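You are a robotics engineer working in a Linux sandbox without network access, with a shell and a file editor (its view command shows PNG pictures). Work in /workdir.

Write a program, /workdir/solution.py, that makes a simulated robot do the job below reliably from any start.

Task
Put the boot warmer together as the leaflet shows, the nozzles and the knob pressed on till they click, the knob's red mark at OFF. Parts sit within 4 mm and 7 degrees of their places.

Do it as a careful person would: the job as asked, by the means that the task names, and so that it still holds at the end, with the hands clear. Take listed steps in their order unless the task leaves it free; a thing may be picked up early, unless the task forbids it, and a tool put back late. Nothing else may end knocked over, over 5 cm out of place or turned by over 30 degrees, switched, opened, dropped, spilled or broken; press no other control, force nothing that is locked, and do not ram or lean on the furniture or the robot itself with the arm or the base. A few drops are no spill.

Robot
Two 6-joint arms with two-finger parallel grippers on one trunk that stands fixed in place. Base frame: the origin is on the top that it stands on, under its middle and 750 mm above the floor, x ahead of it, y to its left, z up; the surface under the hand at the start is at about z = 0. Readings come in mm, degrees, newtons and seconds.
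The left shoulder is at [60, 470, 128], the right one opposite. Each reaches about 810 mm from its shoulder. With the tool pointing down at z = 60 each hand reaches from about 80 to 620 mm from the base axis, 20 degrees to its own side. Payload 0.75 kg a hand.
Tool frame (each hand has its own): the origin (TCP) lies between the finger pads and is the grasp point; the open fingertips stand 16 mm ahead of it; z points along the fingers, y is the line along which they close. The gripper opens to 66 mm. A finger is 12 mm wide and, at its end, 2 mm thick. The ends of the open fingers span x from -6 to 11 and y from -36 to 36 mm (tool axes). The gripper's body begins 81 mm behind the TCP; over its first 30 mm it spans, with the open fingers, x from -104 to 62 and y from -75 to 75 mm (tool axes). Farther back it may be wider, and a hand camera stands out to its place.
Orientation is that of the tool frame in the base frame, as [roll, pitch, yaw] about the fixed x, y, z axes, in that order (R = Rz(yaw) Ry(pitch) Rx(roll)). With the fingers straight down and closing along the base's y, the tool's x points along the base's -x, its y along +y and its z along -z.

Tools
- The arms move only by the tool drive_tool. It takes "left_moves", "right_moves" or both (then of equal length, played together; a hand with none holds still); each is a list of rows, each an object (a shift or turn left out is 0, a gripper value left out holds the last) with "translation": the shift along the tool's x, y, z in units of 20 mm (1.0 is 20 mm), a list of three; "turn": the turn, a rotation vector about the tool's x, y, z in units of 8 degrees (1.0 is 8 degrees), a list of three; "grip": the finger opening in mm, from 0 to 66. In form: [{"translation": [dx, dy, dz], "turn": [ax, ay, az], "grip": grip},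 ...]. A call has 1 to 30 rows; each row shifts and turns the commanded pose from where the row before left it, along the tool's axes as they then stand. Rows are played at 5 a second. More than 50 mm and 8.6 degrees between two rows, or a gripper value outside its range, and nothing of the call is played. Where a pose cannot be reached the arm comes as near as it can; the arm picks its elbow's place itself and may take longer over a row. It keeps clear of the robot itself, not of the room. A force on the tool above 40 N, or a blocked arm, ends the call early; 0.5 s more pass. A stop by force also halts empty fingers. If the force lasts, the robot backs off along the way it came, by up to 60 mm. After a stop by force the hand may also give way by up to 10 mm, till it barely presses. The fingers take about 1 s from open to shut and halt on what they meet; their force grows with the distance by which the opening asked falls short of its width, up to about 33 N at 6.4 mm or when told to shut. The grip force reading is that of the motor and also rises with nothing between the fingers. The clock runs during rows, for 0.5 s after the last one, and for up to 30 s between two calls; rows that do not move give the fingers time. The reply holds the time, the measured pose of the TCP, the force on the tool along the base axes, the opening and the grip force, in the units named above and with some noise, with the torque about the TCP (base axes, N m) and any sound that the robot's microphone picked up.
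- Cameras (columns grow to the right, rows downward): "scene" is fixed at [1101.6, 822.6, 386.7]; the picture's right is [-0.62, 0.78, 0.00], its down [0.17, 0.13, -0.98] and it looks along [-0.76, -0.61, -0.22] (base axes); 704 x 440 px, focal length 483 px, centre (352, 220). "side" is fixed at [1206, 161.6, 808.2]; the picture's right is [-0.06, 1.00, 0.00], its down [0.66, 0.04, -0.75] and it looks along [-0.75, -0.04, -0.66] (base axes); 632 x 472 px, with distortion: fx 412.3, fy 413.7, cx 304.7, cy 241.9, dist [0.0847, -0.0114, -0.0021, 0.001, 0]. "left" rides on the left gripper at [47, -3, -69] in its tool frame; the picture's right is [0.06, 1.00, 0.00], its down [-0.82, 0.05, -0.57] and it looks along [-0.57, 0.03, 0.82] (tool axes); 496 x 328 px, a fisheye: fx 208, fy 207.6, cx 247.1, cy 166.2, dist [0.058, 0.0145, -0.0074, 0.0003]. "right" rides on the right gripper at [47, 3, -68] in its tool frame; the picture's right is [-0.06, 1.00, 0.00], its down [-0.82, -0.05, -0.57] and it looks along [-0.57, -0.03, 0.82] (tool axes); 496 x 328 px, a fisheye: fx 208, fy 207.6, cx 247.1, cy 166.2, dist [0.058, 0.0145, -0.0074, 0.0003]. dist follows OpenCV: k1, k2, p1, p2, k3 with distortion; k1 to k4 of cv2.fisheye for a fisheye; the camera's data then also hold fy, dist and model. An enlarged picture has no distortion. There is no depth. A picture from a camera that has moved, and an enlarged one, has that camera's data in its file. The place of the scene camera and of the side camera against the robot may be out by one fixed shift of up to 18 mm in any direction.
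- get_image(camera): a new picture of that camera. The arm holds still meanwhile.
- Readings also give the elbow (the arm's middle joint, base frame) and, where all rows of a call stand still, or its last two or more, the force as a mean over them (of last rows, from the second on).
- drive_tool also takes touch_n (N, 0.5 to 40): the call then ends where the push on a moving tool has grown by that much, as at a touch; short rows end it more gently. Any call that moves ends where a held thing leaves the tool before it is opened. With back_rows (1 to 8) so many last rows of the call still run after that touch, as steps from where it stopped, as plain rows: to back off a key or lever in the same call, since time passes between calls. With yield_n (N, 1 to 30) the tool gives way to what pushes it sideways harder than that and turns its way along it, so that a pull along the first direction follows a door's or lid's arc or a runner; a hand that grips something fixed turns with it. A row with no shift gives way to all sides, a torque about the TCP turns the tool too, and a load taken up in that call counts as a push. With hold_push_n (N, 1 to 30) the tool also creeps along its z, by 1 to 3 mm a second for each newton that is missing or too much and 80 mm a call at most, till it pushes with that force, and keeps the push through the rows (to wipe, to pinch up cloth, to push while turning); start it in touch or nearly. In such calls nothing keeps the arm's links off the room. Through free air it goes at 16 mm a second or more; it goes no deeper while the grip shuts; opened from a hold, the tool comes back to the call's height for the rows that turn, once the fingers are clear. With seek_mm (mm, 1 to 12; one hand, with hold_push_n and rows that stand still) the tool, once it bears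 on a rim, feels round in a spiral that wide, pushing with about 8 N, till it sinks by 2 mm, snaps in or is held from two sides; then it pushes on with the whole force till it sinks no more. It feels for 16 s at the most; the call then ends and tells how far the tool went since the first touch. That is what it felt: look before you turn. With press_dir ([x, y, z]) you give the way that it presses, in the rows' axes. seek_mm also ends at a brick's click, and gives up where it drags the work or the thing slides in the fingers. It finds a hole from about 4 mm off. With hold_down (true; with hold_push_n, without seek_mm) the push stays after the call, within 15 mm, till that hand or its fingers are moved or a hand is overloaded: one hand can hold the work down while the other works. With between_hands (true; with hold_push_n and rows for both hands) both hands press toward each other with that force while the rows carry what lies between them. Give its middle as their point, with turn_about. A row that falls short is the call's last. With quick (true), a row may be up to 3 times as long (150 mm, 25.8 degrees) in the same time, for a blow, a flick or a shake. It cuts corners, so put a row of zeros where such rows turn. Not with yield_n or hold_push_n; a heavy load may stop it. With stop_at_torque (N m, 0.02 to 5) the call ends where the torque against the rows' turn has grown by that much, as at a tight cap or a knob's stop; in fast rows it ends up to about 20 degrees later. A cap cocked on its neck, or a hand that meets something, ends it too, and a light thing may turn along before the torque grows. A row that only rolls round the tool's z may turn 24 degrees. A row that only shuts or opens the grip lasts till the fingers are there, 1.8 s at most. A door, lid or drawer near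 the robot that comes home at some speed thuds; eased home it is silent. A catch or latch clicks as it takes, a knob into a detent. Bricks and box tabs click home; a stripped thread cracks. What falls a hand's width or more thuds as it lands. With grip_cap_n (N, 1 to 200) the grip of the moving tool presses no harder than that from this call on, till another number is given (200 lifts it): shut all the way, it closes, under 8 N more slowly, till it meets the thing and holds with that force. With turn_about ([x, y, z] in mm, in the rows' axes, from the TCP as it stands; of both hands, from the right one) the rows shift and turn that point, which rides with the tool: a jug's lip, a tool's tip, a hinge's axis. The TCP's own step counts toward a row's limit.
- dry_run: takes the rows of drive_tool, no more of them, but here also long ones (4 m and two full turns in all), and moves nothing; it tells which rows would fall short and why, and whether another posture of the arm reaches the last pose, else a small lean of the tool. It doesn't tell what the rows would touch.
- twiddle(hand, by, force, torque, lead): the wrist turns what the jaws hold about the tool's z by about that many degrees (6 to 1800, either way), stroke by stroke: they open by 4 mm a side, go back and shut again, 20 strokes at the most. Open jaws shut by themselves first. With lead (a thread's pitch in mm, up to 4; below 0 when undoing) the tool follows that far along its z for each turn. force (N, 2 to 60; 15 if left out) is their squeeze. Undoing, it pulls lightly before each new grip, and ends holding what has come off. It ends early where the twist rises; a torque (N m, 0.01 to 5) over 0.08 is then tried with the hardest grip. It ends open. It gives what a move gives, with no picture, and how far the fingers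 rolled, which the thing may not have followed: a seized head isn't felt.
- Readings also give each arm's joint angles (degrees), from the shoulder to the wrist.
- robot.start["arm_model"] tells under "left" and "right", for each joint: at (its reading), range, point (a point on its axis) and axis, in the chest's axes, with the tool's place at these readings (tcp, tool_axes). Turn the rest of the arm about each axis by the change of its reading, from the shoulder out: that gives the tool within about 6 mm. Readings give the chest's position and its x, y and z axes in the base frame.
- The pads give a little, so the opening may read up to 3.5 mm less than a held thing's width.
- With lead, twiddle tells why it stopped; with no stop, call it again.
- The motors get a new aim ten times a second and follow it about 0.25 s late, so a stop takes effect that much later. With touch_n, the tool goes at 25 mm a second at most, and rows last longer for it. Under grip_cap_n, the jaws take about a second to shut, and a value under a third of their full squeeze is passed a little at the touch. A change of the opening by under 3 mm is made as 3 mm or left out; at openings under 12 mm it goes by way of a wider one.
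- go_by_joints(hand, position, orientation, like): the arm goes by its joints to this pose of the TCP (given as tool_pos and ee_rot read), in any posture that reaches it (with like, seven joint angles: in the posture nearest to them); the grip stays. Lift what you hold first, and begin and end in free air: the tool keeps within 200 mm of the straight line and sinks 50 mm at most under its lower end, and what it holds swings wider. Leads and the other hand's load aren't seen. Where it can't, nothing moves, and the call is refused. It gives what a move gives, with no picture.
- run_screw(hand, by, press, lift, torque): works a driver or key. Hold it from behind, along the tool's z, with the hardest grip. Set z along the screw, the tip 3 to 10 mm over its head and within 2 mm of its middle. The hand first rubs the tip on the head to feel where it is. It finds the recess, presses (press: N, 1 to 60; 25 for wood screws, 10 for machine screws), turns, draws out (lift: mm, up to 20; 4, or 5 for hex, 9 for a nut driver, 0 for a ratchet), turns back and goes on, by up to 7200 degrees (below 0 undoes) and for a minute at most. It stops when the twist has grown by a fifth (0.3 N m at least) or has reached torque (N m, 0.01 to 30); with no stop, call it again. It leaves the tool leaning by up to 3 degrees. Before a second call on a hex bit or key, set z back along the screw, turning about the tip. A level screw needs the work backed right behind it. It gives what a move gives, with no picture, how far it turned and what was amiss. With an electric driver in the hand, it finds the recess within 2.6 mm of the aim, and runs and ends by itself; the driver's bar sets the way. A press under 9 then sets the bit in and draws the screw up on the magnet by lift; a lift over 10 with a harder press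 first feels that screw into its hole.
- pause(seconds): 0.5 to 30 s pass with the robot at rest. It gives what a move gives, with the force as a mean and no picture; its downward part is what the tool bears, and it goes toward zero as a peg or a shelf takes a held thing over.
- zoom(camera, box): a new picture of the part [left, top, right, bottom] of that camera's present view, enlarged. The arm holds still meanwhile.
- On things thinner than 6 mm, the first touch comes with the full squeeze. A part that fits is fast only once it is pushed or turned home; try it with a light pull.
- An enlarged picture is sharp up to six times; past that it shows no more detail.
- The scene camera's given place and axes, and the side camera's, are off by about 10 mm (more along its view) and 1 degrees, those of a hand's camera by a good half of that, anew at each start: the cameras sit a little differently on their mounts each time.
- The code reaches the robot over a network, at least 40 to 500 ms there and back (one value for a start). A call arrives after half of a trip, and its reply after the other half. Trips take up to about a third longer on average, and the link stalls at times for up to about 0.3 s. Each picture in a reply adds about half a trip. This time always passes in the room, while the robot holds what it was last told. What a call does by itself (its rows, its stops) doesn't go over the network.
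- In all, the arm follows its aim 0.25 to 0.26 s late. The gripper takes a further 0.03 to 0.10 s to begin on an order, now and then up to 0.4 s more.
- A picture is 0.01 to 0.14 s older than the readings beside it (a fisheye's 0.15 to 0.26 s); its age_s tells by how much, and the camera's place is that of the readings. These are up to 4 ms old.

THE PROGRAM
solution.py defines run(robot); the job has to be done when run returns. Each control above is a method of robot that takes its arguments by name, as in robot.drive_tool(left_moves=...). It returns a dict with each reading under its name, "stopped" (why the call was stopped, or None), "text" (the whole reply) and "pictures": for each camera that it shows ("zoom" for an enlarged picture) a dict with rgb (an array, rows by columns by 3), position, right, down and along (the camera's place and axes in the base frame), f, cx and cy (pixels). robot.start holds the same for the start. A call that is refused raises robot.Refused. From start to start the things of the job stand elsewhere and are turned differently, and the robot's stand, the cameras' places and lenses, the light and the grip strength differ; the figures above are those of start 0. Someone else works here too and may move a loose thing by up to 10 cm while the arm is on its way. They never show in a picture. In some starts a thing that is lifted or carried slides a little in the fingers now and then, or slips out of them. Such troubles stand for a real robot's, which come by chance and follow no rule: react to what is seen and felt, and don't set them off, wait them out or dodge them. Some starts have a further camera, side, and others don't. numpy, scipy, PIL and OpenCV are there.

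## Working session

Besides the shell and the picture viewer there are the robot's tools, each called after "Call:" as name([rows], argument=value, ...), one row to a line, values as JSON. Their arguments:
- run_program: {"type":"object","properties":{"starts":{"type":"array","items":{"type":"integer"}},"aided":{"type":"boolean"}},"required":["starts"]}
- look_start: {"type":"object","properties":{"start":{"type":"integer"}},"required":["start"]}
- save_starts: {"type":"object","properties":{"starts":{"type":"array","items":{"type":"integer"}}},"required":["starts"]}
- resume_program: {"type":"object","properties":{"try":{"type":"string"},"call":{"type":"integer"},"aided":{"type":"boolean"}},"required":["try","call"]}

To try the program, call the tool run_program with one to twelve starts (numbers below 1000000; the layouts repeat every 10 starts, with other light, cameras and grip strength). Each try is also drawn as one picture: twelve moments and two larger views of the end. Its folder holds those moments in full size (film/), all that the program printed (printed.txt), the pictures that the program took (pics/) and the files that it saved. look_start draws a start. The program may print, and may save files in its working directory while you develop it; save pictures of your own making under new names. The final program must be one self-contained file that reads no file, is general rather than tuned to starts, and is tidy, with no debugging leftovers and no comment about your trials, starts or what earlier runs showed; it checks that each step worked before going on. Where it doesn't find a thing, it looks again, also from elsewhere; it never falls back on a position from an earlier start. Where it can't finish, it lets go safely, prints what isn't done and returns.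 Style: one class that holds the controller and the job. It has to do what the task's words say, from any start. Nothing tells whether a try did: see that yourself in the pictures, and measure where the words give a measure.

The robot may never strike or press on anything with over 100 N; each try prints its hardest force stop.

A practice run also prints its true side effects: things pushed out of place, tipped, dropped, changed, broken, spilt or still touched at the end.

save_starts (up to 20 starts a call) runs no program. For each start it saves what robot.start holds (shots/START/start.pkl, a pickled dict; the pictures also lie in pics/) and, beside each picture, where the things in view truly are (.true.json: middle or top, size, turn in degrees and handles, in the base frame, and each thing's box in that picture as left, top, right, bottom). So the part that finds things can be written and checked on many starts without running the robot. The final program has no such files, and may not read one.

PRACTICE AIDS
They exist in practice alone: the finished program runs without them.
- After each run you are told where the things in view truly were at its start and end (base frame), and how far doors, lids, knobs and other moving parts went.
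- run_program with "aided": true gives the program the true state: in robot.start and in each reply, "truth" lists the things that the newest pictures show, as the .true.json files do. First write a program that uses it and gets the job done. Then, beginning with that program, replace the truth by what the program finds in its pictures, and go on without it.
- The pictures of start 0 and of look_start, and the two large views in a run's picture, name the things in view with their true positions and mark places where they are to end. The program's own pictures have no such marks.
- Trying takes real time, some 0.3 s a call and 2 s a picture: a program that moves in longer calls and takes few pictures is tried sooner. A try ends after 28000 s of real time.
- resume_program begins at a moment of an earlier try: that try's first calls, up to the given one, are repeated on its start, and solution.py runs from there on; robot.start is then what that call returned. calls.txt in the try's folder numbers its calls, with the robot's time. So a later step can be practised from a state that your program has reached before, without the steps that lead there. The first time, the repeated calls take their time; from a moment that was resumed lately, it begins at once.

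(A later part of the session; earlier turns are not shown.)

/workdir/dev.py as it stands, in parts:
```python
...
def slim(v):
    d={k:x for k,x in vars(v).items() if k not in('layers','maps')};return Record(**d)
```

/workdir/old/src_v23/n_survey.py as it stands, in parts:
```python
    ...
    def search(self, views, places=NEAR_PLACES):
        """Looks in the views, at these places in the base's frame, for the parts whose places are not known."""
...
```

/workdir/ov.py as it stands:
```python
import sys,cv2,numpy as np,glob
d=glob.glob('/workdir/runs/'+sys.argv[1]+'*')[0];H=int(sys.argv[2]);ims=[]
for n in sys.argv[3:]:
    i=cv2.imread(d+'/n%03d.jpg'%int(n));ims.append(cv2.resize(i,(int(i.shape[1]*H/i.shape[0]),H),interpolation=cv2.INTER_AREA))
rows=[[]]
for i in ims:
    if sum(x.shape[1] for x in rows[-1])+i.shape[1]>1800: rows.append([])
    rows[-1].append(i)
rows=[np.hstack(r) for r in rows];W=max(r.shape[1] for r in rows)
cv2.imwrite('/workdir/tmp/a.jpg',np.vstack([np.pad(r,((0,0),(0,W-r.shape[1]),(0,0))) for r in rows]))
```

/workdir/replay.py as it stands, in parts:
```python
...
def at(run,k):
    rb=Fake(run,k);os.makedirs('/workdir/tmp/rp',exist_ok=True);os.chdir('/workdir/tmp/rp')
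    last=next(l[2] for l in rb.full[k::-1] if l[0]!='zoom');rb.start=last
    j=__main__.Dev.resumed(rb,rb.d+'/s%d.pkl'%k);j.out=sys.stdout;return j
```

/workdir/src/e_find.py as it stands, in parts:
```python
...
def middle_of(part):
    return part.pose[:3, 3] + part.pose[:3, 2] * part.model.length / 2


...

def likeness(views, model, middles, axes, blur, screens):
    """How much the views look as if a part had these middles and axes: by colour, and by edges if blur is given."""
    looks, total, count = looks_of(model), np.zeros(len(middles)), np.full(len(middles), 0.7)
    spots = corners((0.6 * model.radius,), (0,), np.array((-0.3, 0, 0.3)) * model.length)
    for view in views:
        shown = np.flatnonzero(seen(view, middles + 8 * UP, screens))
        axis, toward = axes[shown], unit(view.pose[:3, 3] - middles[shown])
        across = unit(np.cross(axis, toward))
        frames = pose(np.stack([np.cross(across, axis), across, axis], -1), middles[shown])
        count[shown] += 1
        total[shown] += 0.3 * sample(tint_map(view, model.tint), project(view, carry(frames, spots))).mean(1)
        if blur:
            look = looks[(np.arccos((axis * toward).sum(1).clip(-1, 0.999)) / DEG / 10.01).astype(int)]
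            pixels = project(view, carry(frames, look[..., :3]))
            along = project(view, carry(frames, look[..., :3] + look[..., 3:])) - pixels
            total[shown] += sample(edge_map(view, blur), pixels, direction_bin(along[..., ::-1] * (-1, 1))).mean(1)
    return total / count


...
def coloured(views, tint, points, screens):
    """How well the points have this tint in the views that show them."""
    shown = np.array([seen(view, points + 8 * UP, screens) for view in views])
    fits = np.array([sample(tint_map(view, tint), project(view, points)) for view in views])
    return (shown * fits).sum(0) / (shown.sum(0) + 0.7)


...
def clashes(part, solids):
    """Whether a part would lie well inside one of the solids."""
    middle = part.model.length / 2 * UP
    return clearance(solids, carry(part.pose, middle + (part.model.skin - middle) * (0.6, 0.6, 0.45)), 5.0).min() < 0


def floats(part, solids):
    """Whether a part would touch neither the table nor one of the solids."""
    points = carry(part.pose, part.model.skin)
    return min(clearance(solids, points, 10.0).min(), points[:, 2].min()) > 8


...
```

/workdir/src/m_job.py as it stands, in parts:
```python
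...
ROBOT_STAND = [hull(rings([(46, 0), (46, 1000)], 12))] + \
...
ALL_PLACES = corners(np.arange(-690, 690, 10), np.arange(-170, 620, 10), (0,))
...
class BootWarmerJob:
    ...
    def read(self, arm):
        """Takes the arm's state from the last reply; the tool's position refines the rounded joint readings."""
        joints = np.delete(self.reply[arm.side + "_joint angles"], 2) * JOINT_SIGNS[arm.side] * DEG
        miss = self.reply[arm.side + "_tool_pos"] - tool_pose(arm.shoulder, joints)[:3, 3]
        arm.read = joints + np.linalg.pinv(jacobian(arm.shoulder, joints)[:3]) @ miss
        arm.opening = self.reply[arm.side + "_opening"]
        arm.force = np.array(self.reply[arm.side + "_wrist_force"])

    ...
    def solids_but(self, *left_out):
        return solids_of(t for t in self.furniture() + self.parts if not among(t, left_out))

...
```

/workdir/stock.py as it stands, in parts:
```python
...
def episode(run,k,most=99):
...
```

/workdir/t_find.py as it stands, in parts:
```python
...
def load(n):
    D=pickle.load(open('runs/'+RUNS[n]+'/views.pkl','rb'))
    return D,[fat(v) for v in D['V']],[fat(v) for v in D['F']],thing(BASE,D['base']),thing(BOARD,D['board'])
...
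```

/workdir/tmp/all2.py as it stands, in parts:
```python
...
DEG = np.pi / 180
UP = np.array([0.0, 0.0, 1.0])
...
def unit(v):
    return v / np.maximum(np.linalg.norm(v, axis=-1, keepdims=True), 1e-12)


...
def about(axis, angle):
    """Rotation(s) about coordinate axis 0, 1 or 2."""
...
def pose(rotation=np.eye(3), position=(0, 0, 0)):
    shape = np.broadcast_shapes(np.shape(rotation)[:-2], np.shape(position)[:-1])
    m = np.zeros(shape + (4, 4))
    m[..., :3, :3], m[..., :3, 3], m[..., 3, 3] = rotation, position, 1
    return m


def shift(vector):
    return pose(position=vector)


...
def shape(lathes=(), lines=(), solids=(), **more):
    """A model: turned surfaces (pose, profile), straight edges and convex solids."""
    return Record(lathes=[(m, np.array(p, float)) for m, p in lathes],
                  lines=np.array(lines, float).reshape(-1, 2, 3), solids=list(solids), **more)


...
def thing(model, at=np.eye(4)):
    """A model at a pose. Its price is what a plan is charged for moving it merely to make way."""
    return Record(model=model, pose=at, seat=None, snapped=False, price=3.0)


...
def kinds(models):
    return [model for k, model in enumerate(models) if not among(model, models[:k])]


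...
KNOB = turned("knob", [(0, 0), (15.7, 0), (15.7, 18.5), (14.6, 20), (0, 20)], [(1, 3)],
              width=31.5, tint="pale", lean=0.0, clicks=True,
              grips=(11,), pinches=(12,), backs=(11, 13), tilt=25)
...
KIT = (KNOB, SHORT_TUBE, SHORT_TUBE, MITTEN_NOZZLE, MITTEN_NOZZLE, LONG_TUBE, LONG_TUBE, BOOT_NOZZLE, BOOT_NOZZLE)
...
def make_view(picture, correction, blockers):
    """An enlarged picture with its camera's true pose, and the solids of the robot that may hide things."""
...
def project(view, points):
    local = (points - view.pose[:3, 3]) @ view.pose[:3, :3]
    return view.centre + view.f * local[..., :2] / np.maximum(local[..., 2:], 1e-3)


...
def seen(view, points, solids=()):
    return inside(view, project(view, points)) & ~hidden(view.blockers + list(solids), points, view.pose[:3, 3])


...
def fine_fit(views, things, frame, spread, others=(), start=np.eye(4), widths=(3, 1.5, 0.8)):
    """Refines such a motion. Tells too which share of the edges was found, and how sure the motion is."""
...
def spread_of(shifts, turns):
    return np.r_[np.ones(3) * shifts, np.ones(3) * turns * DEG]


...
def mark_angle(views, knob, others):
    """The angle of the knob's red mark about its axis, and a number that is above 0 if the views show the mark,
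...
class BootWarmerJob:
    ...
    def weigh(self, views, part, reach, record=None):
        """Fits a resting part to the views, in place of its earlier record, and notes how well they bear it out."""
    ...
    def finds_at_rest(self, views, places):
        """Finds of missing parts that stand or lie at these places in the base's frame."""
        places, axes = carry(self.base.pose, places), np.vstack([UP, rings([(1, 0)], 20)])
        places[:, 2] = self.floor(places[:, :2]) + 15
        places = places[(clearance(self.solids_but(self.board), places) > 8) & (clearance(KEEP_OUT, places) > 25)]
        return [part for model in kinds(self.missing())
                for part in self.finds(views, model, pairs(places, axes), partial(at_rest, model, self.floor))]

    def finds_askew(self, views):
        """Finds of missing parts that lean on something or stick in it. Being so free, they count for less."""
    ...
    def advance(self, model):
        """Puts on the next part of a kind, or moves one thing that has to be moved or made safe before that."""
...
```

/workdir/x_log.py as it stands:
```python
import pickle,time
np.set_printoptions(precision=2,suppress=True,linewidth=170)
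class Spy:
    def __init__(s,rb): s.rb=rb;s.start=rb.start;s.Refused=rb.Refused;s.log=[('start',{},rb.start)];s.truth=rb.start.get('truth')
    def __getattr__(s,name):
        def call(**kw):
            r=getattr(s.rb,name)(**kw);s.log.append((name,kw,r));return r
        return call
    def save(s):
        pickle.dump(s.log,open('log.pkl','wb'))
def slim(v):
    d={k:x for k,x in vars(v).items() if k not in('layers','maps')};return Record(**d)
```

View /workdir/tmp/a.jpg

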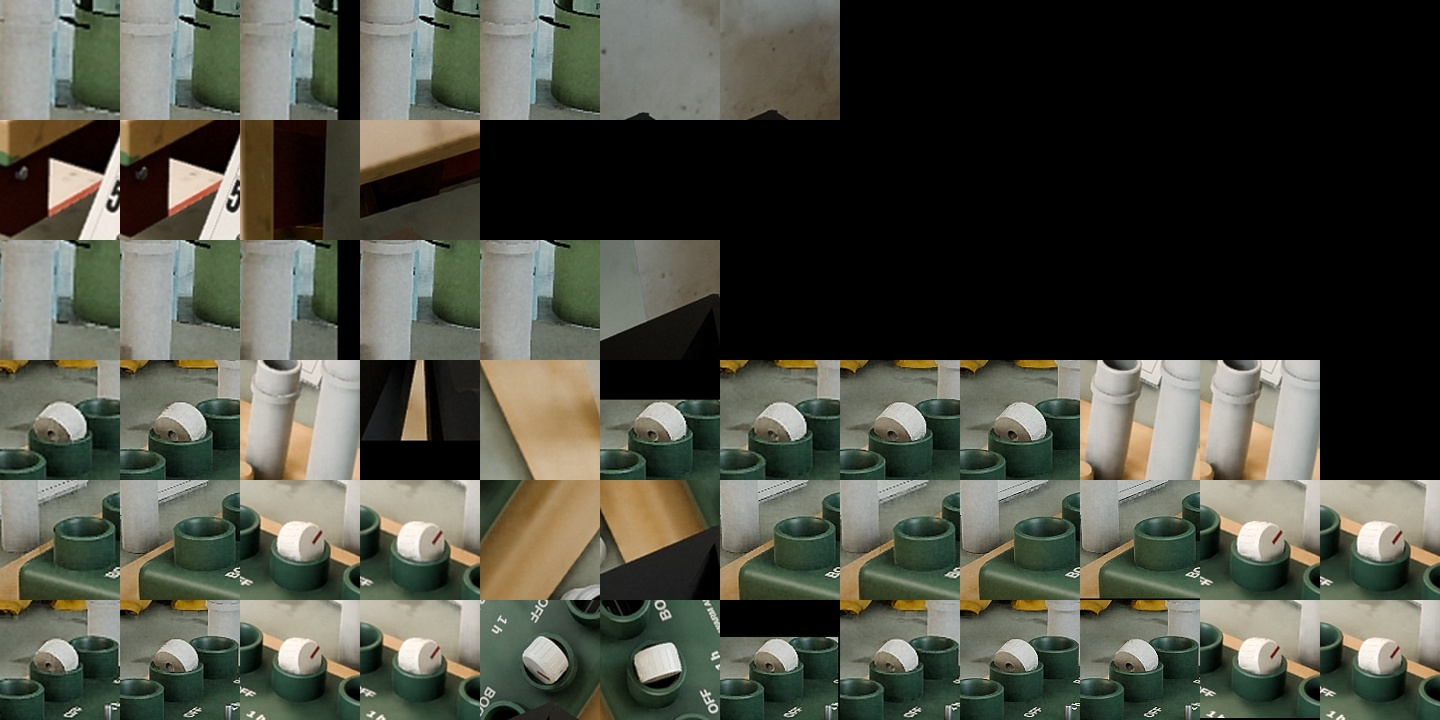

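```bash
cd /workdir && mkdir -p old/src_v24 && cp src/*.py old/src_v24/ && python3 - <<'E'
import re
p='src/e_find.py';s=open(p).read()
s=s.replace('''def likeness(views, model, middles, axes, blur, screens):''','''def showing(views, points, screens):
    """For each view, which of the points it shows. A fixed camera's overlapping views count only once."""
    shown = np.array([seen(view, points + 8 * UP, screens) for view in views])
    for k, view in enumerate(views):
        shown[k] &= ~shown[:k][[not view.arm and other.camera == view.camera for other in views[:k]]].any(0)
    return shown


def likeness(views, model, middles, axes, blur, screens):''')
s=s.replace('''    for view in views:
        shown = np.flatnonzero(seen(view, middles + 8 * UP, screens))
        axis, toward''','''    for view, shown in zip(views, map(np.flatnonzero, showing(views, middles, screens))):
        axis, toward''')
s=s.replace('''    shown = np.array([seen(view, points + 8 * UP, screens) for view in views])
    fits =''','''    shown = showing(views, points, screens)
    fits =''')
open(p,'w').write(s)
E
cat > t_ph2.py <<'E'
from stock import *
from __main__ import *
def per_eye(j,views,part,record=None):
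    others=j.solids_but(record,j.board);c=middle_of(part);out=[]
    for v in views:
        f=fine_fit([v],[part],part.pose,spread_of(0.01,0.01),others,widths=(0.8,))
        if f.count: 
            ray=v.pose[:3,3]-c
            out.append(dict(cam=v.camera,arm=bool(v.arm),eye=v.pose[:3,3],s=f.score,n=f.count,px=v.f/np.linalg.norm(ray),seen=bool(seen(v,c[None]+8*UP,others)[0]),edge=np.abs(project(v,c[None])[0]/v.size-0.5).max(),
              like=likeness([v],part.model,c[None],part.pose[None,:3,2],2.5,others)[0]*1.7,tint=likeness([v],part.model,c[None],part.pose[None,:3,2],None,others)[0]*1.7))
    return out
res=[]
for run,k in [a.split(':') for a in sys.argv[2:]]:
    t0=time.time();j,views,tr=episode('026_start'+run,int(k),20)
    def istrue(p): return any(p.model.name.split()[0] in t['name'] and np.linalg.norm(middle_of(p)-t['centre'])<14 for t in tr)
    j.parts=[p for p in j.parts if istrue(p)];j.missing=lambda:list(kinds(KIT))
    for p in j.parts:
        q=j.weigh(views,thing(p.model,p.pose),3,p);res.append(dict(run=run,k=k,name=p.model.name,true=True,seat=bool(p.seat),merit=q.merit,at=middle_of(q),rise=q.pose[2,2],eyes=per_eye(j,views,q,p),how='known'))
    for how,found in(('rest',j.finds_at_rest(views,ALL_PLACES)),('askew',j.finds_askew(views[:6]+views[6:][-5:]))):
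        for q in found:
            if q.merit>0.6 and not floats(q,j.solids_but()): res.append(dict(run=run,k=k,name=q.model.name,true=istrue(q),seat=False,merit=q.merit,at=middle_of(q),rise=q.pose[2,2],eyes=per_eye(j,views,q),how=how,clash=clashes(q,j.solids_but(j.board)+ROBOT_STAND)))
    pickle.dump(res,open('tmp/ph%s.pkl'%sys.argv[1],'wb'));print(run,k,len(views),len(res),'%.0f s'%(time.time()-t0),flush=True);del views
E
(timeout 570 python3 t_ph2.py a 41:109 41:227 45:87 45:174 45:549 36:629 > tmp/pha.txt 2>&1 &) ; timeout 570 python3 t_ph2.py b 48:95 48:268 48:309 48:390 48:708 47:556 > tmp/phb.txt 2>&1; cat tmp/pha.txt tmp/phb.txt
```

```text
41 109 18 42 278 s
41 227 20 88 289 s
48 95 8 33 212 s
48 268 20 79 306 s
```

```bash
cd /workdir && (nohup python3 t_ph2.py c 45:174 45:549 36:629 > tmp/phc.txt 2>&1 &) ; (nohup python3 t_ph2.py d 48:390 48:708 47:556 > tmp/phd.txt 2>&1 &) ; cat > t_ph3.py <<'E'
import pickle,glob,numpy as np,sys
res=sum([pickle.load(open(f,'rb')) for f in sorted(glob.glob('tmp/ph?.pkl'))],[])
def eyes(r):
    out={}
    for i,e in enumerate(r['eyes']):
        if not e['seen']: continue
        key=i if e['arm'] else e['cam']
        if key not in out or e['edge']<out[key]['edge']: out[key]=e
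    return list(out.values())
if __name__=='__main__':
  for true in(False,True):
    sel=[r for r in res if r['true']==true and (true and not r['seat'] or r['merit']>0.85)]
    sel.sort(key=lambda r:r['merit']*(1 if true else -1))
    for r in sel[:int(sys.argv[1])]:
        print('T' if true else 'F',r['run'],r['k'],r['name'][:5],r['how'][:3],'%.2f'%r['merit'],r['at'].round().astype(int).tolist(),'%.1f'%r['rise'],'C' if r.get('clash') else '',' '.join('%s%.0f/%d/%.0f'%(e['cam'][:2],100*e['s'],e['n'],100*e['tint']/0.3) for e in eyes(r)))
E
python3 t_ph3.py 24 | cut -c1-170
```

```text
F 41 109 boot  res 1.07 [174, 675, 30] 0.0  si72/52/100
F 41 227 boot  res 1.07 [174, 675, 30] 0.0  si72/52/100
F 48 268 knob res 0.97 [309, 131, 16] -0.1 C si52/25/100 le56/20/100 le51/16/100 le50/21/100
F 48 268 knob res 0.92 [309, 131, 17] -0.1 C si51/25/100 le51/18/100 le45/21/100
F 41 227 mitte res 0.89 [571, 533, 12] 0.3  sc62/20/65
F 41 109 knob res 0.89 [499, 300, 17] -0.0  sc30/8/100 le41/14/89
T 48 268 short kno 0.49 [257, 116, 17] 0.1  si11/105/100 le11/96/100 le5/95/100
T 48 95 short ask 0.63 [279, 159, 26] -0.3 C sc58/37/68 si27/84/100 le45/90/100 le33/81/100 le17/25/100 le54/61/100
T 48 268 short ask 0.65 [280, 163, 24] -0.2 C sc45/15/67 si52/52/100 le33/53/100 le40/30/100 le24/28/100
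T 48 268 knob res 0.66 [340, 244, 17] 0.1  sc31/23/100 si22/32/100 le45/24/100 le34/35/100 le18/26/100 le23/153/69
T 48 268 knob ask 0.68 [342, 244, 12] -0.0  sc40/23/100 si36/32/100 le55/24/100 le31/35/100 le32/18/94 le11/146/97
T 48 95 knob ask 0.75 [342, 246, 14] 0.9 C si37/25/100 le52/26/100 le43/21/80 le52/26/100
T 48 95 knob ask 0.78 [342, 244, 12] 0.8 C si51/26/100 le44/18/93 le43/25/100 le36/29/100
T 48 268 knob res 0.79 [342, 246, 12] 0.1  sc46/23/100 si41/32/100 le45/22/100 le29/37/100 le36/26/100 le29/151/72
T 48 268 knob ask 0.80 [341, 245, 12] 1.0  sc37/21/100 si55/34/100 le60/27/100 le34/41/100 le41/33/100 le12/177/100
T 48 95 knob res 0.80 [342, 249, 14] -0.1 C si43/23/100 le40/18/100 le46/24/76 le36/23/93
T 41 109 knob ask 0.86 [442, 97, 86] 0.8 C sc56/26/77 si45/23/100 le58/37/100 le43/32/100
T 41 227 knob ask 0.87 [442, 97, 86] 0.8 C sc56/26/82 si48/23/100 le56/37/100 le39/34/100
T 48 268 knob ask 0.88 [341, 245, 12] 1.0  sc38/23/100 si63/36/100 le63/29/100 le48/37/100 le62/33/100 le16/177/100
T 41 109 knob ask 0.91 [442, 97, 86] 0.6 C sc57/21/100 si53/24/100 le38/34/100 le50/27/100
T 41 227 knob ask 0.93 [442, 97, 86] 0.6 C sc57/21/100 si48/22/100 le45/34/100 le49/27/100
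T 41 109 knob ask 0.93 [441, 96, 86] 0.6 C sc67/28/9 si61/20/100 le54/31/100 le49/25/100
T 48 268 knob ask 0.97 [341, 245, 10] -1.0  sc40/20/100 si70/31/100 le68/24/100 le46/35/100 le76/27/100 le17/156/100
T 41 227 knob ask 0.97 [441, 97, 86] 0.6 C sc67/29/10 si62/21/100 le57/31/100 le49/25/100
T 48 268 knob ask 0.97 [341, 245, 10] -1.0  sc40/20/100 si71/31/100 le68/24/100 le46/35/100 le75/27/100 le16/156/100
T 48 268 knob ask 0.97 [341, 245, 10] -1.0  sc43/22/100 si73/31/100 le64/24/100 le56/35/100 le76/27/100 le17/156/100
T 48 268 short res 1.04 [277, 159, 18] 0.0 C si59/46/100 le72/28/100 le79/20/100 le79/22/100
T 48 268 short ask 1.05 [277, 159, 18] 0.0 C si61/48/100 le79/28/100 le81/20/100 le75/22/100
T 48 268 short res 1.05 [277, 159, 18] 0.0 C si61/46/100 le75/28/100 le76/20/100 le80/22/100
T 48 268 short ask 1.06 [277, 159, 18] 0.0 C si61/48/100 le80/28/100 le82/20/100 le75/22/100
```

```bash
cd /workdir && cat > t_yaw.py <<'E'
import glob,pickle,re
for d in sorted(glob.glob('runs/02[3-9]*')):
    try: log=pickle.load(open(d+'/log.pkl','rb'));L=open(d+'/dev.txt').read().split('\n')
    except: continue
    m=[l for l in L if ' mark ' in l]
    if not m: continue
    k=int(m[0].split()[0]);a=[int(l.split()[0]) for l in L if ' above ' in l and int(l.split()[0])<k][-1]
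    ys=[];cur=None
    for i,(n,kw,r) in enumerate(log):
        for t in r.get('truth') or []:
            if 'knob' in t['name']: cur=t['yaw']
        if a<=i<=k or i==len(log)-1:
            if not ys or ys[-1]!=cur: ys.append(cur)
    j=[re.search(r'yaw (\S+)',l).group(1) for l in L if ' joint ' in l and int(l.split()[0])<=a and 'yaw' in l][-2:]
    print(d[5:],'joint',j,'true',ys,'mark %.1f'%float(m[0].split()[-1]))
E
python3 t_yaw.py; grep -i -h "knob" runs/026_start45/printed.txt runs/026_start48/printed.txt | head; ls runs/026_start48 | grep -v "^n[0-9]\|pkl"
```

```text
023_start20 joint ['-0.2', '0.2'] true [45.0, 44.0, 45.0, 47.0] mark 2.2
023_start21 joint ['0.3', '-0.3'] true [45.0, 46.0] mark 0.4
023_start24 joint ['-0.8', '-0.0'] true [45.0, 46.0, 45.0] mark -0.1
023_start26 joint ['-0.8', '0.3'] true [46.0, 45.0, 46.0] mark 0.4
023_start28 joint ['1.4', '0.1'] true [42.0] mark -1.6
023_start29 joint ['0.3', '-0.1'] true [43.0, 44.0, 43.0] mark -1.2
025_start22 joint ['-0.1', '-0.1'] true [46.0, 45.0, 46.0, 45.0] mark -0.0
025_start33 joint ['-1.2', '0.0'] true [45.0] mark -0.8
025_start39 joint ['0.1', '1.6'] true [45.0, 44.0, 45.0, 44.0] mark -0.3
025_start40 joint ['-0.2', '-0.1'] true [44.0] mark -0.8
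026_start36 joint ['-0.6', '-0.2'] true [46.0] mark 0.3
026_start45 joint ['-0.0', '-0.2'] true [49.0, 48.0, 49.0, 48.0, 49.0] mark 1.7
026_start47 joint ['0.1', '0.0'] true [45.0] mark -0.5
026_start48 joint ['0.7', '0.4'] true [49.0, 50.0, 49.0] mark 1.8
calls.txt
dev.txt
film
film.png
pics
printed.txt
solution.py
```

```bash
cd /workdir && for r in 45 48; do k=$(grep " mark " runs/026_start$r/dev.txt | head -1 | cut -d' ' -f1); awk -v k=$k '$1>=k-42 && $1<=k' runs/026_start$r/dev.txt | grep -E "plan|pick|hold|hand|joint|above|seated|mark" | sed 's/\.\([] ]\)/\1/g; s/  */ /g; s/\[ /[/g; s/ \]/]/g' | cut -c1-170; done
```

```text
103 284 hold score 0.82 n120 moved [0.47 -0.55 0.12] [-0.67 0.08 0.25] #2
107 305 hold score 0.84 n61 moved [-1.06 -0.9 0.6] [-0.1 -0.66 -0.36] #3
107 305 hand score 0.54 n169 vs seat [-2.2 2.02 22.56] lean [0.54 0.75] yaw -0.0 #4
109 305 joint score 0.53 n164 moved [0.58 -0.42 -0.31] [1.83 -0.16 0.03] vs seat [-2.7 1.66 22.27] lean [-0.65 2.15] yaw -0.0 #5
116 315 hold score 0.82 n61 moved [0.07 0.31 -0.09] [-0.13 0.29 0.13] #7
116 315 hand score 0.55 n137 vs seat [-0.85 -0.31 20.18] lean [1.11 -1.76] yaw -0.2 #8
118 315 joint score 0.57 n166 moved [0.6 -0.25 -0.37] [2 -0.39 -0] vs seat [-1.25 -0.84 19.81] lean [-0.04 -0.08] yaw -0.2 #9
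124 326 above off [0.71 -1.48 17.47] [-0.43 -0.12 -0.05] F [2.3 -2 -0.1] op 30.9
138 346 seated score 0.74 n110 moved [-2.08 2.07 0.52] [-0.28 0.63 -0] vs seat [2.98 0.14 0.51] lean [-0.24 -0.64] yaw -0.0 #11
138 346 mark 1.6833108722732057
138 346 plan short tube m-1.2 at [345 135 62] right seat tilt45 z58 b0 sk0 op52 q[73 49 54 -41 48 63]
171 537 plan knob m-2.6 at [91 36 12] right seat tilt35 z11 b11 sk0 op52 q[74 30 96 45 48 -95]
173 543 pick score 0.60 n147 moved [-0.19 -0.45 -0.03] [-1.16 -0.27 -0.02] #11
180 559 hold score 0.62 n124 moved [-0.77 0.15 -0.25] [0.52 -0.09 0.16] #12
184 575 hold score 0.76 n67 moved [-0.05 -1.25 0.54] [0.08 -0.02 0.07] #13
184 575 hand score 0.60 n185 vs seat [-0.15 3.27 18.69] lean [-0.29 -0.8] yaw 0.7 #14
186 575 joint score 0.59 n187 moved [-0.11 1.79 -0.76] [1.54 -0.04 -0.02] vs seat [1.36 1.89 17.89] lean [-1.35 0.32] yaw 0.7 #15
193 587 hold score 0.74 n69 moved [-0.07 0.32 -0.07] [0.19 -0.04 0.01] #18
193 587 hand score 0.60 n192 vs seat [-1.96 2.87 19.15] lean [1.18 -1.39] yaw 0.4 #19
195 587 joint score 0.63 n188 moved [-0.11 1.93 -1] [2.05 0.05 -0] vs seat [-0.29 1.36 18.07] lean [-0.31 0.03] yaw 0.4 #20
198 594 above off [0.13 -0.16 16.66] [0.18 -0.17 -0.15] F [-3.6 -3 -1.7] op 31.0
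212 616 seated score 0.61 n109 moved [0.82 -0.49 3.6] [-0.75 -0.12 -0] vs seat [-1.07 -0.13 3.59] lean [0.62 -0.45] yaw 0.0 #23
212 616 mark 1.8189494609542805
212 616 plan short tube m-2.0 at [547 203 62] left seat tilt25 z58 b0 sk0 op52 q[-36 35 74 24 60 -66]
```

```bash
cd /workdir && python3 ov.py 026_start45 330 7 8 9 10 11 && cp tmp/a.jpg tmp/b.jpg && python3 ov.py 026_start48 330 18 19 20 21 22 23 && python3 -c "
import cv2,numpy as np
a,b=cv2.imread('tmp/b.jpg'),cv2.imread('tmp/a.jpg');w=max(a.shape[1],b.shape[1])
cv2.imwrite('tmp/a.jpg',np.vstack([np.pad(x,((0,0),(0,w-x.shape[1]),(0,0))) for x in(a,b)]))"
```

```text
(no output)
```

View /workdir/tmp/a.jpg

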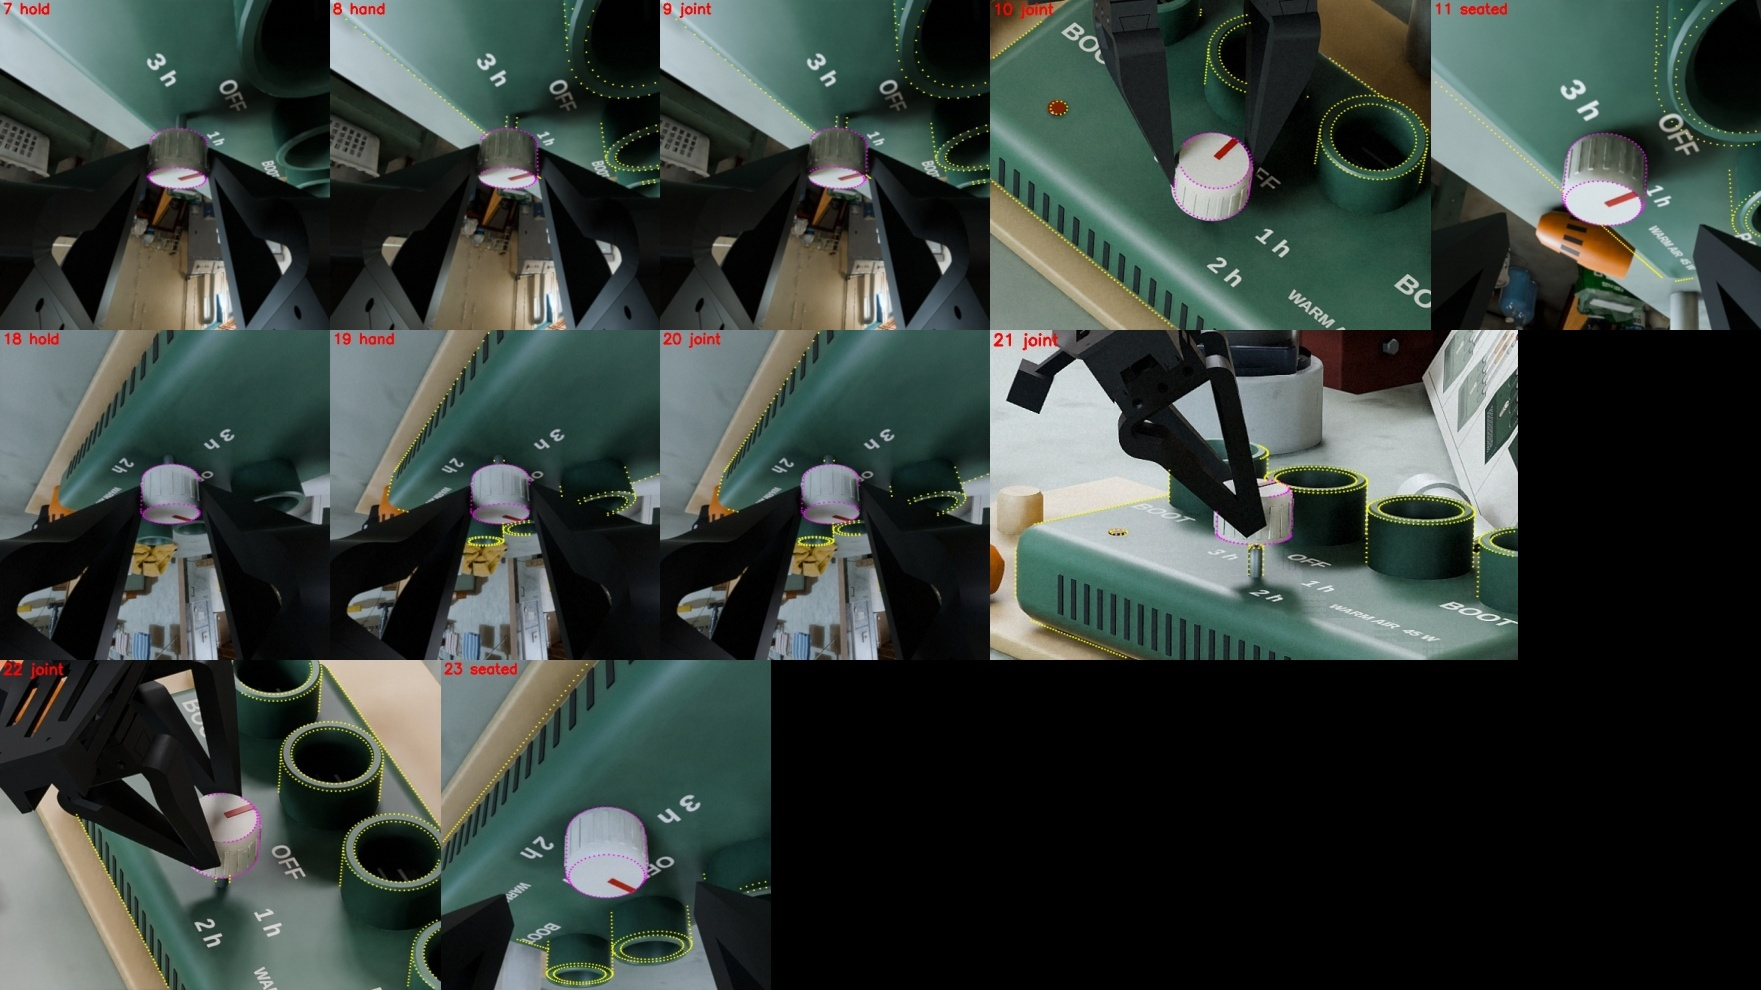

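```bash
cd /workdir && cat > t_mark.py <<'E'
from replay import *
from __main__ import *
import __main__ as M
class Stop(Exception): pass
out=[]
for run in sys.argv[1:]:
    L=open('/workdir/runs/%s/dev.txt'%run).read().split('\n');m=int([l for l in L if ' mark ' in l][0].split()[0])
    k=[int(l.split()[0]) for l in L if ' plan knob' in l and int(l.split()[0])<m][-1]
    j=at(run,k);rb=j.robot;j.out=open('/dev/null','w')
    def truth():
        t=[t for l in rb.full[:rb.k+1] for t in l[2].get('truth') or []]
        return [x for x in t if 'knob' in x['name']][-1]['yaw'],[x for x in t if 'base' in x['name'] or 'warmer' in x['name']][-1]['yaw']
    def note(tag,views=(),part=None,fit=None,seat=None,**kw):
        if tag in('pick','hold','joint','seated'):
            ty,by=truth();o=[]
            for v in views:
                a,e=mark_angle([v],part,[]);x=(part.pose@pose(about(2,a)))[:3,:3];b=j.base.pose[:3,:3].T@x[:,0];c=part.pose[:3,3]+20*part.pose[:3,2]
                err=(np.arctan2(b[1],b[0])/DEG-(ty-by)+45)%90-45;ray=unit(v.pose[:3,3]-c)
                o.append('%s %+.1f el%.0f t%.2f e%.2f'%(v.camera[:2],err,np.arcsin(ray@x[:,2])/DEG,np.linalg.norm(np.cross(ray,x[:,1])),e) if e>0 else v.camera[:2]+' -')
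                out.append(dict(run=run,tag=tag,view=slim(v),pose=part.pose.copy(),base=j.base.pose.copy(),true=ty-by))
            print(run[-2:],tag,ty,by,' | '.join(o),flush=True)
            if tag=='seated': raise Stop
    j.note=note
    try: j.advance(KNOB)
    except Stop: pass
    except AssertionError as e: print('diverged',e)
pickle.dump(out,open('/workdir/tmp/marks.pkl','wb'))
E
timeout 570 python3 t_mark.py 026_start45 026_start48 026_start47 026_start36 025_start22 025_start33 025_start39 025_start40 2>&1 | tail -70; cat tmp/ph[cd].txt
```

```text
45 pick -55.0 45.0 le -0.9 el33 t0.74 e0.74
45 hold -54.0 45.0 le -4.0 el21 t0.65 e0.70
45 hold 49.0 36.0 le -13.1 el21 t0.65 e0.63
45 joint 49.0 36.0 le -15.9 el22 t0.64 e0.63 | si -7.6 el51 t0.93 e1.28
45 hold 49.0 36.0 le -13.2 el21 t0.65 e0.58
45 joint 49.0 36.0 le -16.2 el22 t0.63 e0.59 | si -7.3 el52 t0.95 e1.32
45 seated 49.0 36.0 le -11.3 el34 t0.75 e1.12
48 pick 95.0 45.0 ri -2.4 el32 t0.79 e1.01
48 hold 95.0 45.0 ri -5.2 el20 t0.75 e0.88
48 hold 50.0 45.0 ri -4.2 el20 t0.74 e0.78
48 joint 50.0 45.0 ri -5.8 el22 t0.76 e0.77 | sc - | si +3.5 el45 t0.80 e0.44
48 hold 50.0 45.0 ri -4.7 el20 t0.74 e0.69
48 joint 50.0 45.0 ri -7.6 el23 t0.78 e0.69 | sc - | si +3.2 el45 t0.80 e0.46
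48 seated 49.0 45.0 ri -2.2 el33 t0.79 e1.26
47 pick -96.0 55.0 le +10.2 el52 t0.99 e1.09
47 hold -97.0 55.0 le +9.9 el39 t0.98 e0.57
47 hold 45.0 55.0 le +9.9 el40 t0.98 e0.86
47 joint 45.0 55.0 le +8.9 el40 t0.97 e0.86 | sc +35.2 el23 t0.76 e0.01 | si -
47 hold 45.0 55.0 le +9.9 el40 t0.98 e0.82
47 joint 45.0 55.0 le +7.8 el41 t0.97 e0.82 | sc +40.7 el22 t0.81 e0.05 | si -
47 seated 45.0 55.0 le +9.5 el53 t0.99 e0.90
36 pick -29.0 45.0 le +0.6 el52 t1.00 e1.10
36 hold -29.0 45.0 le -0.3 el39 t1.00 e0.84
36 hold 45.0 45.0 le -0.4 el39 t1.00 e0.42
36 joint 45.0 45.0 le -5.2 el39 t1.00 e0.41 | sc +6.0 el25 t0.85 e0.70 | si +16.8 el33 t0.84 e0.23
36 hold 46.0 45.0 le -0.9 el39 t1.00 e0.48
36 joint 46.0 45.0 le -2.5 el39 t1.00 e0.48 | sc +8.3 el25 t0.88 e0.72 | si +11.9 el33 t0.82 e0.34
36 seated 46.0 45.0 le -0.7 el53 t1.00 e0.69
22 pick -73.0 45.0 le +0.4 el54 t1.00 e1.06
22 hold -73.0 48.0 le +3.5 el44 t1.00 e0.45
22 hold 45.0 48.0 le +2.8 el44 t1.00 e0.27
22 joint 45.0 48.0 le +1.7 el45 t1.00 e0.27 | si +13.9 el41 t0.85 e0.47
22 hold 45.0 48.0 le +2.8 el44 t1.00 e0.26
22 joint 45.0 48.0 le +1.7 el45 t1.00 e0.26 | si +15.1 el42 t0.86 e0.43
22 seated 45.0 48.0 le +3.0 el56 t1.00 e0.56
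33 pick 10.0 30.0 le -14.9 el51 t1.00 e0.52
33 hold 8.0 45.0 le +0.7 el39 t0.99 e0.32
33 hold 44.0 30.0 le -15.2 el39 t0.99 e0.62
33 joint 44.0 30.0 le -17.0 el40 t0.98 e0.62 | sc -9.2 el25 t0.86 e0.85 | si -8.2 el40 t0.90 e0.82
33 hold 45.0 30.0 le -15.0 el39 t0.99 e0.65
33 joint 45.0 30.0 le -16.1 el40 t0.99 e0.65 | sc -10.3 el26 t0.86 e0.86 | si -10.6 el40 t0.89 e0.85
33 seated 45.0 30.0 le -15.8 el53 t0.99 e0.60
39 pick 47.0 43.0 le -1.5 el40 t0.98 e0.23
39 hold 47.0 43.0 le -2.8 el28 t0.98 e0.01
39 hold 46.0 43.0 le -
39 joint 46.0 43.0 le - | sc - | si +14.4 el44 t0.88 e0.13
39 hold 46.0 43.0 le -1.2 el28 t0.98 e0.00
39 joint 46.0 43.0 le -9.6 el29 t1.00 e0.00 | sc - | si +19.4 el44 t0.91 e0.09
39 seated 44.0 43.0 le -1.3 el43 t0.98 e0.29
40 pick 33.0 45.0 le +0.4 el55 t0.98 e0.65
40 hold 32.0 42.0 le -2.4 el44 t0.97 e0.55
40 hold 44.0 42.0 le -2.0 el44 t0.97 e0.20
40 joint 44.0 42.0 le -3.1 el46 t0.97 e0.20 | sc - | si -
40 hold 44.0 42.0 le -1.9 el44 t0.97 e0.17
40 joint 44.0 42.0 le -2.3 el45 t0.97 e0.18 | sc - | si -
40 seated 44.0 41.0 le -3.8 el56 t0.98 e0.41
```

```bash
cd /workdir && cat > t_mark2.py <<'E'
from replay import *
from __main__ import *
D=pickle.load(open('/workdir/tmp/marks.pkl','rb'));import re
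tys={}
for d in D:
    v=d['view']
    if not v.arm or d['tag']=='joint': continue
    w=make_view(dict(rgb=v.rgb,f=v.f,cx=v.centre[0]+.5,cy=v.centre[1]+.5,right=v.pose[:3,0],down=v.pose[:3,1],along=v.pose[:3,2],position=v.pose[:3,3]),np.eye(4),v.blockers)
    o=[]
    for dz in(-0.4,0,0.3,0.6,0.9):
        part=thing(KNOB,d['pose']@shift(dz*UP));a,e=mark_angle([w],part,[]);x=(part.pose@pose(about(2,a)))[:3,:3];b=d['base'][:3,:3].T@x[:,0]
        o.append(np.arctan2(b[1],b[0])/DEG)
    ray=unit(v.pose[:3,3]-part.pose[:3,3]-20*part.pose[:3,2])
    print(d['run'][-2:],d['tag'],'t%.2f'%np.linalg.norm(np.cross(ray,x[:,1])),np.round(o,1))
E
python3 t_mark2.py | grep -E "^(45|48|39)"
```

```text
45 pick t0.79 [-13.7 -10.9  -8.7  -6.6  -4.4]
45 hold t0.77 [-18.1 -13.   -9.2  -5.4  -1.6]
45 hold t0.77 [ 84.5  89.9  93.7  97.6 101.5]
45 hold t0.77 [ 84.5  89.8  93.7  97.6 101.5]
45 seated t0.80 [88.9 91.7 93.8 95.9 98. ]
48 pick t0.74 [134.6 137.6 139.6 141.7 143.8]
48 hold t0.62 [129.5 134.8 138.7 142.6 146.4]
48 hold t0.61 [ 85.4  90.8  94.7  98.4 102.2]
48 hold t0.61 [ 85.2  90.3  94.2  98.  101.8]
48 seated t0.74 [89.  91.8 94.  96.1 98.2]
39 pick t0.98 [93.3 92.5 92.1 91.5 91. ]
39 hold t0.99 [92.1 91.2 90.5 89.6 89.1]
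39 hold t0.98 [90.3 90.3 90.3 90.3 90.3]
39 hold t0.99 [92.8 91.8 91.2 90.3 89.5]
39 seated t0.99 [90.3 89.7 89.3 88.8 88.4]
```

```bash
cd /workdir && cat tmp/ph[cd].txt; python3 t_ph3.py 14 | grep "^F" | cut -c1-170; python3 - <<'E'
from t_ph3 import *
import collections
for true in (True,False):
    sel=[r for r in res if r['true']==true and (r['how']=='known' if true else r['merit']>0.75 and not r.get('clash'))]
    print(true,len(sel))
    for r in sel:
        s=sorted([e['s']*e['n']/max(e['n'],15) for e in eyes(r)]+[0,0])[::-1]
        if (true and s[1]<0.6) or (not true and s[1]>0.3): print('  ',r['run'],r['k'],r['name'][:5],r['seat'],'%.2f'%r['merit'],r['at'].round(),np.round(s[:4],2),len(s)-2)
E
```

```text
45 174 8 40 265 s
48 390 8 30 269 s
F 45 174 boot  res 1.17 [266, -246, 33] 0.0 C sc73/57/63 si55/63/76
F 45 174 boot  res 1.12 [271, -245, 30] 0.0 C sc60/40/93 si51/63/83
F 45 174 boot  res 1.09 [269, -245, 29] 0.0 C sc59/40/93 si59/61/100
F 41 109 boot  res 1.07 [174, 675, 30] 0.0  si72/52/100
F 41 227 boot  res 1.07 [174, 675, 30] 0.0  si72/52/100
F 45 174 boot  ask 1.02 [264, -246, 32] 0.0 C sc78/55/63 si57/63/67
F 48 268 knob res 0.97 [309, 131, 16] -0.1 C si52/25/100 le56/20/100 le51/16/100 le50/21/100
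F 45 174 boot  ask 0.96 [264, -246, 33] 0.0 C sc72/38/60 si56/63/67
F 45 174 long  res 0.96 [232, -126, 98] 1.0 C sc68/106/100 si41/117/100
F 45 174 knob res 0.94 [225, -131, 27] 0.1 C sc64/16/100 si53/18/100
F 48 268 knob res 0.92 [309, 131, 17] -0.1 C si51/25/100 le51/18/100 le45/21/100
F 41 227 mitte res 0.89 [571, 533, 12] 0.3  sc62/20/65
F 41 109 knob res 0.89 [499, 300, 17] -0.0  sc30/8/100 le41/14/89
True 52
   41 109 long  False 1.20 [ 161. -243.   17.] [0.81 0.59 0.   0.  ] 2
   41 227 long  False 1.23 [ 161. -243.   17.] [0.81 0.59 0.   0.  ] 2
   48 268 short True 0.37 [445.  96. 109.] [0.34 0.19 0.15 0.14] 4
   48 268 knob True 0.42 [474.  28.  66.] [0.38 0.25 0.19 0.1 ] 4
   48 268 short False 0.49 [257. 116.  17.] [0.11 0.11 0.05 0.  ] 3
   45 174 boot  False 1.36 [664. 194.  42.] [0.88 0.34 0.   0.  ] 2
False 12
   41 109 long  False 0.76 [373. 210.  17.] [0.42 0.35 0.34 0.  ] 3
   41 227 knob False 0.78 [450. 292.   9.] [0.41 0.31 0.1  0.  ] 3
   41 227 long  False 0.76 [371. 214.  14.] [0.46 0.39 0.25 0.  ] 3
   45 174 boot  False 0.83 [ 286. -242.   36.] [0.57 0.48 0.   0.  ] 2
   45 174 boot  False 0.80 [ 282. -242.   40.] [0.53 0.52 0.   0.  ] 2
```

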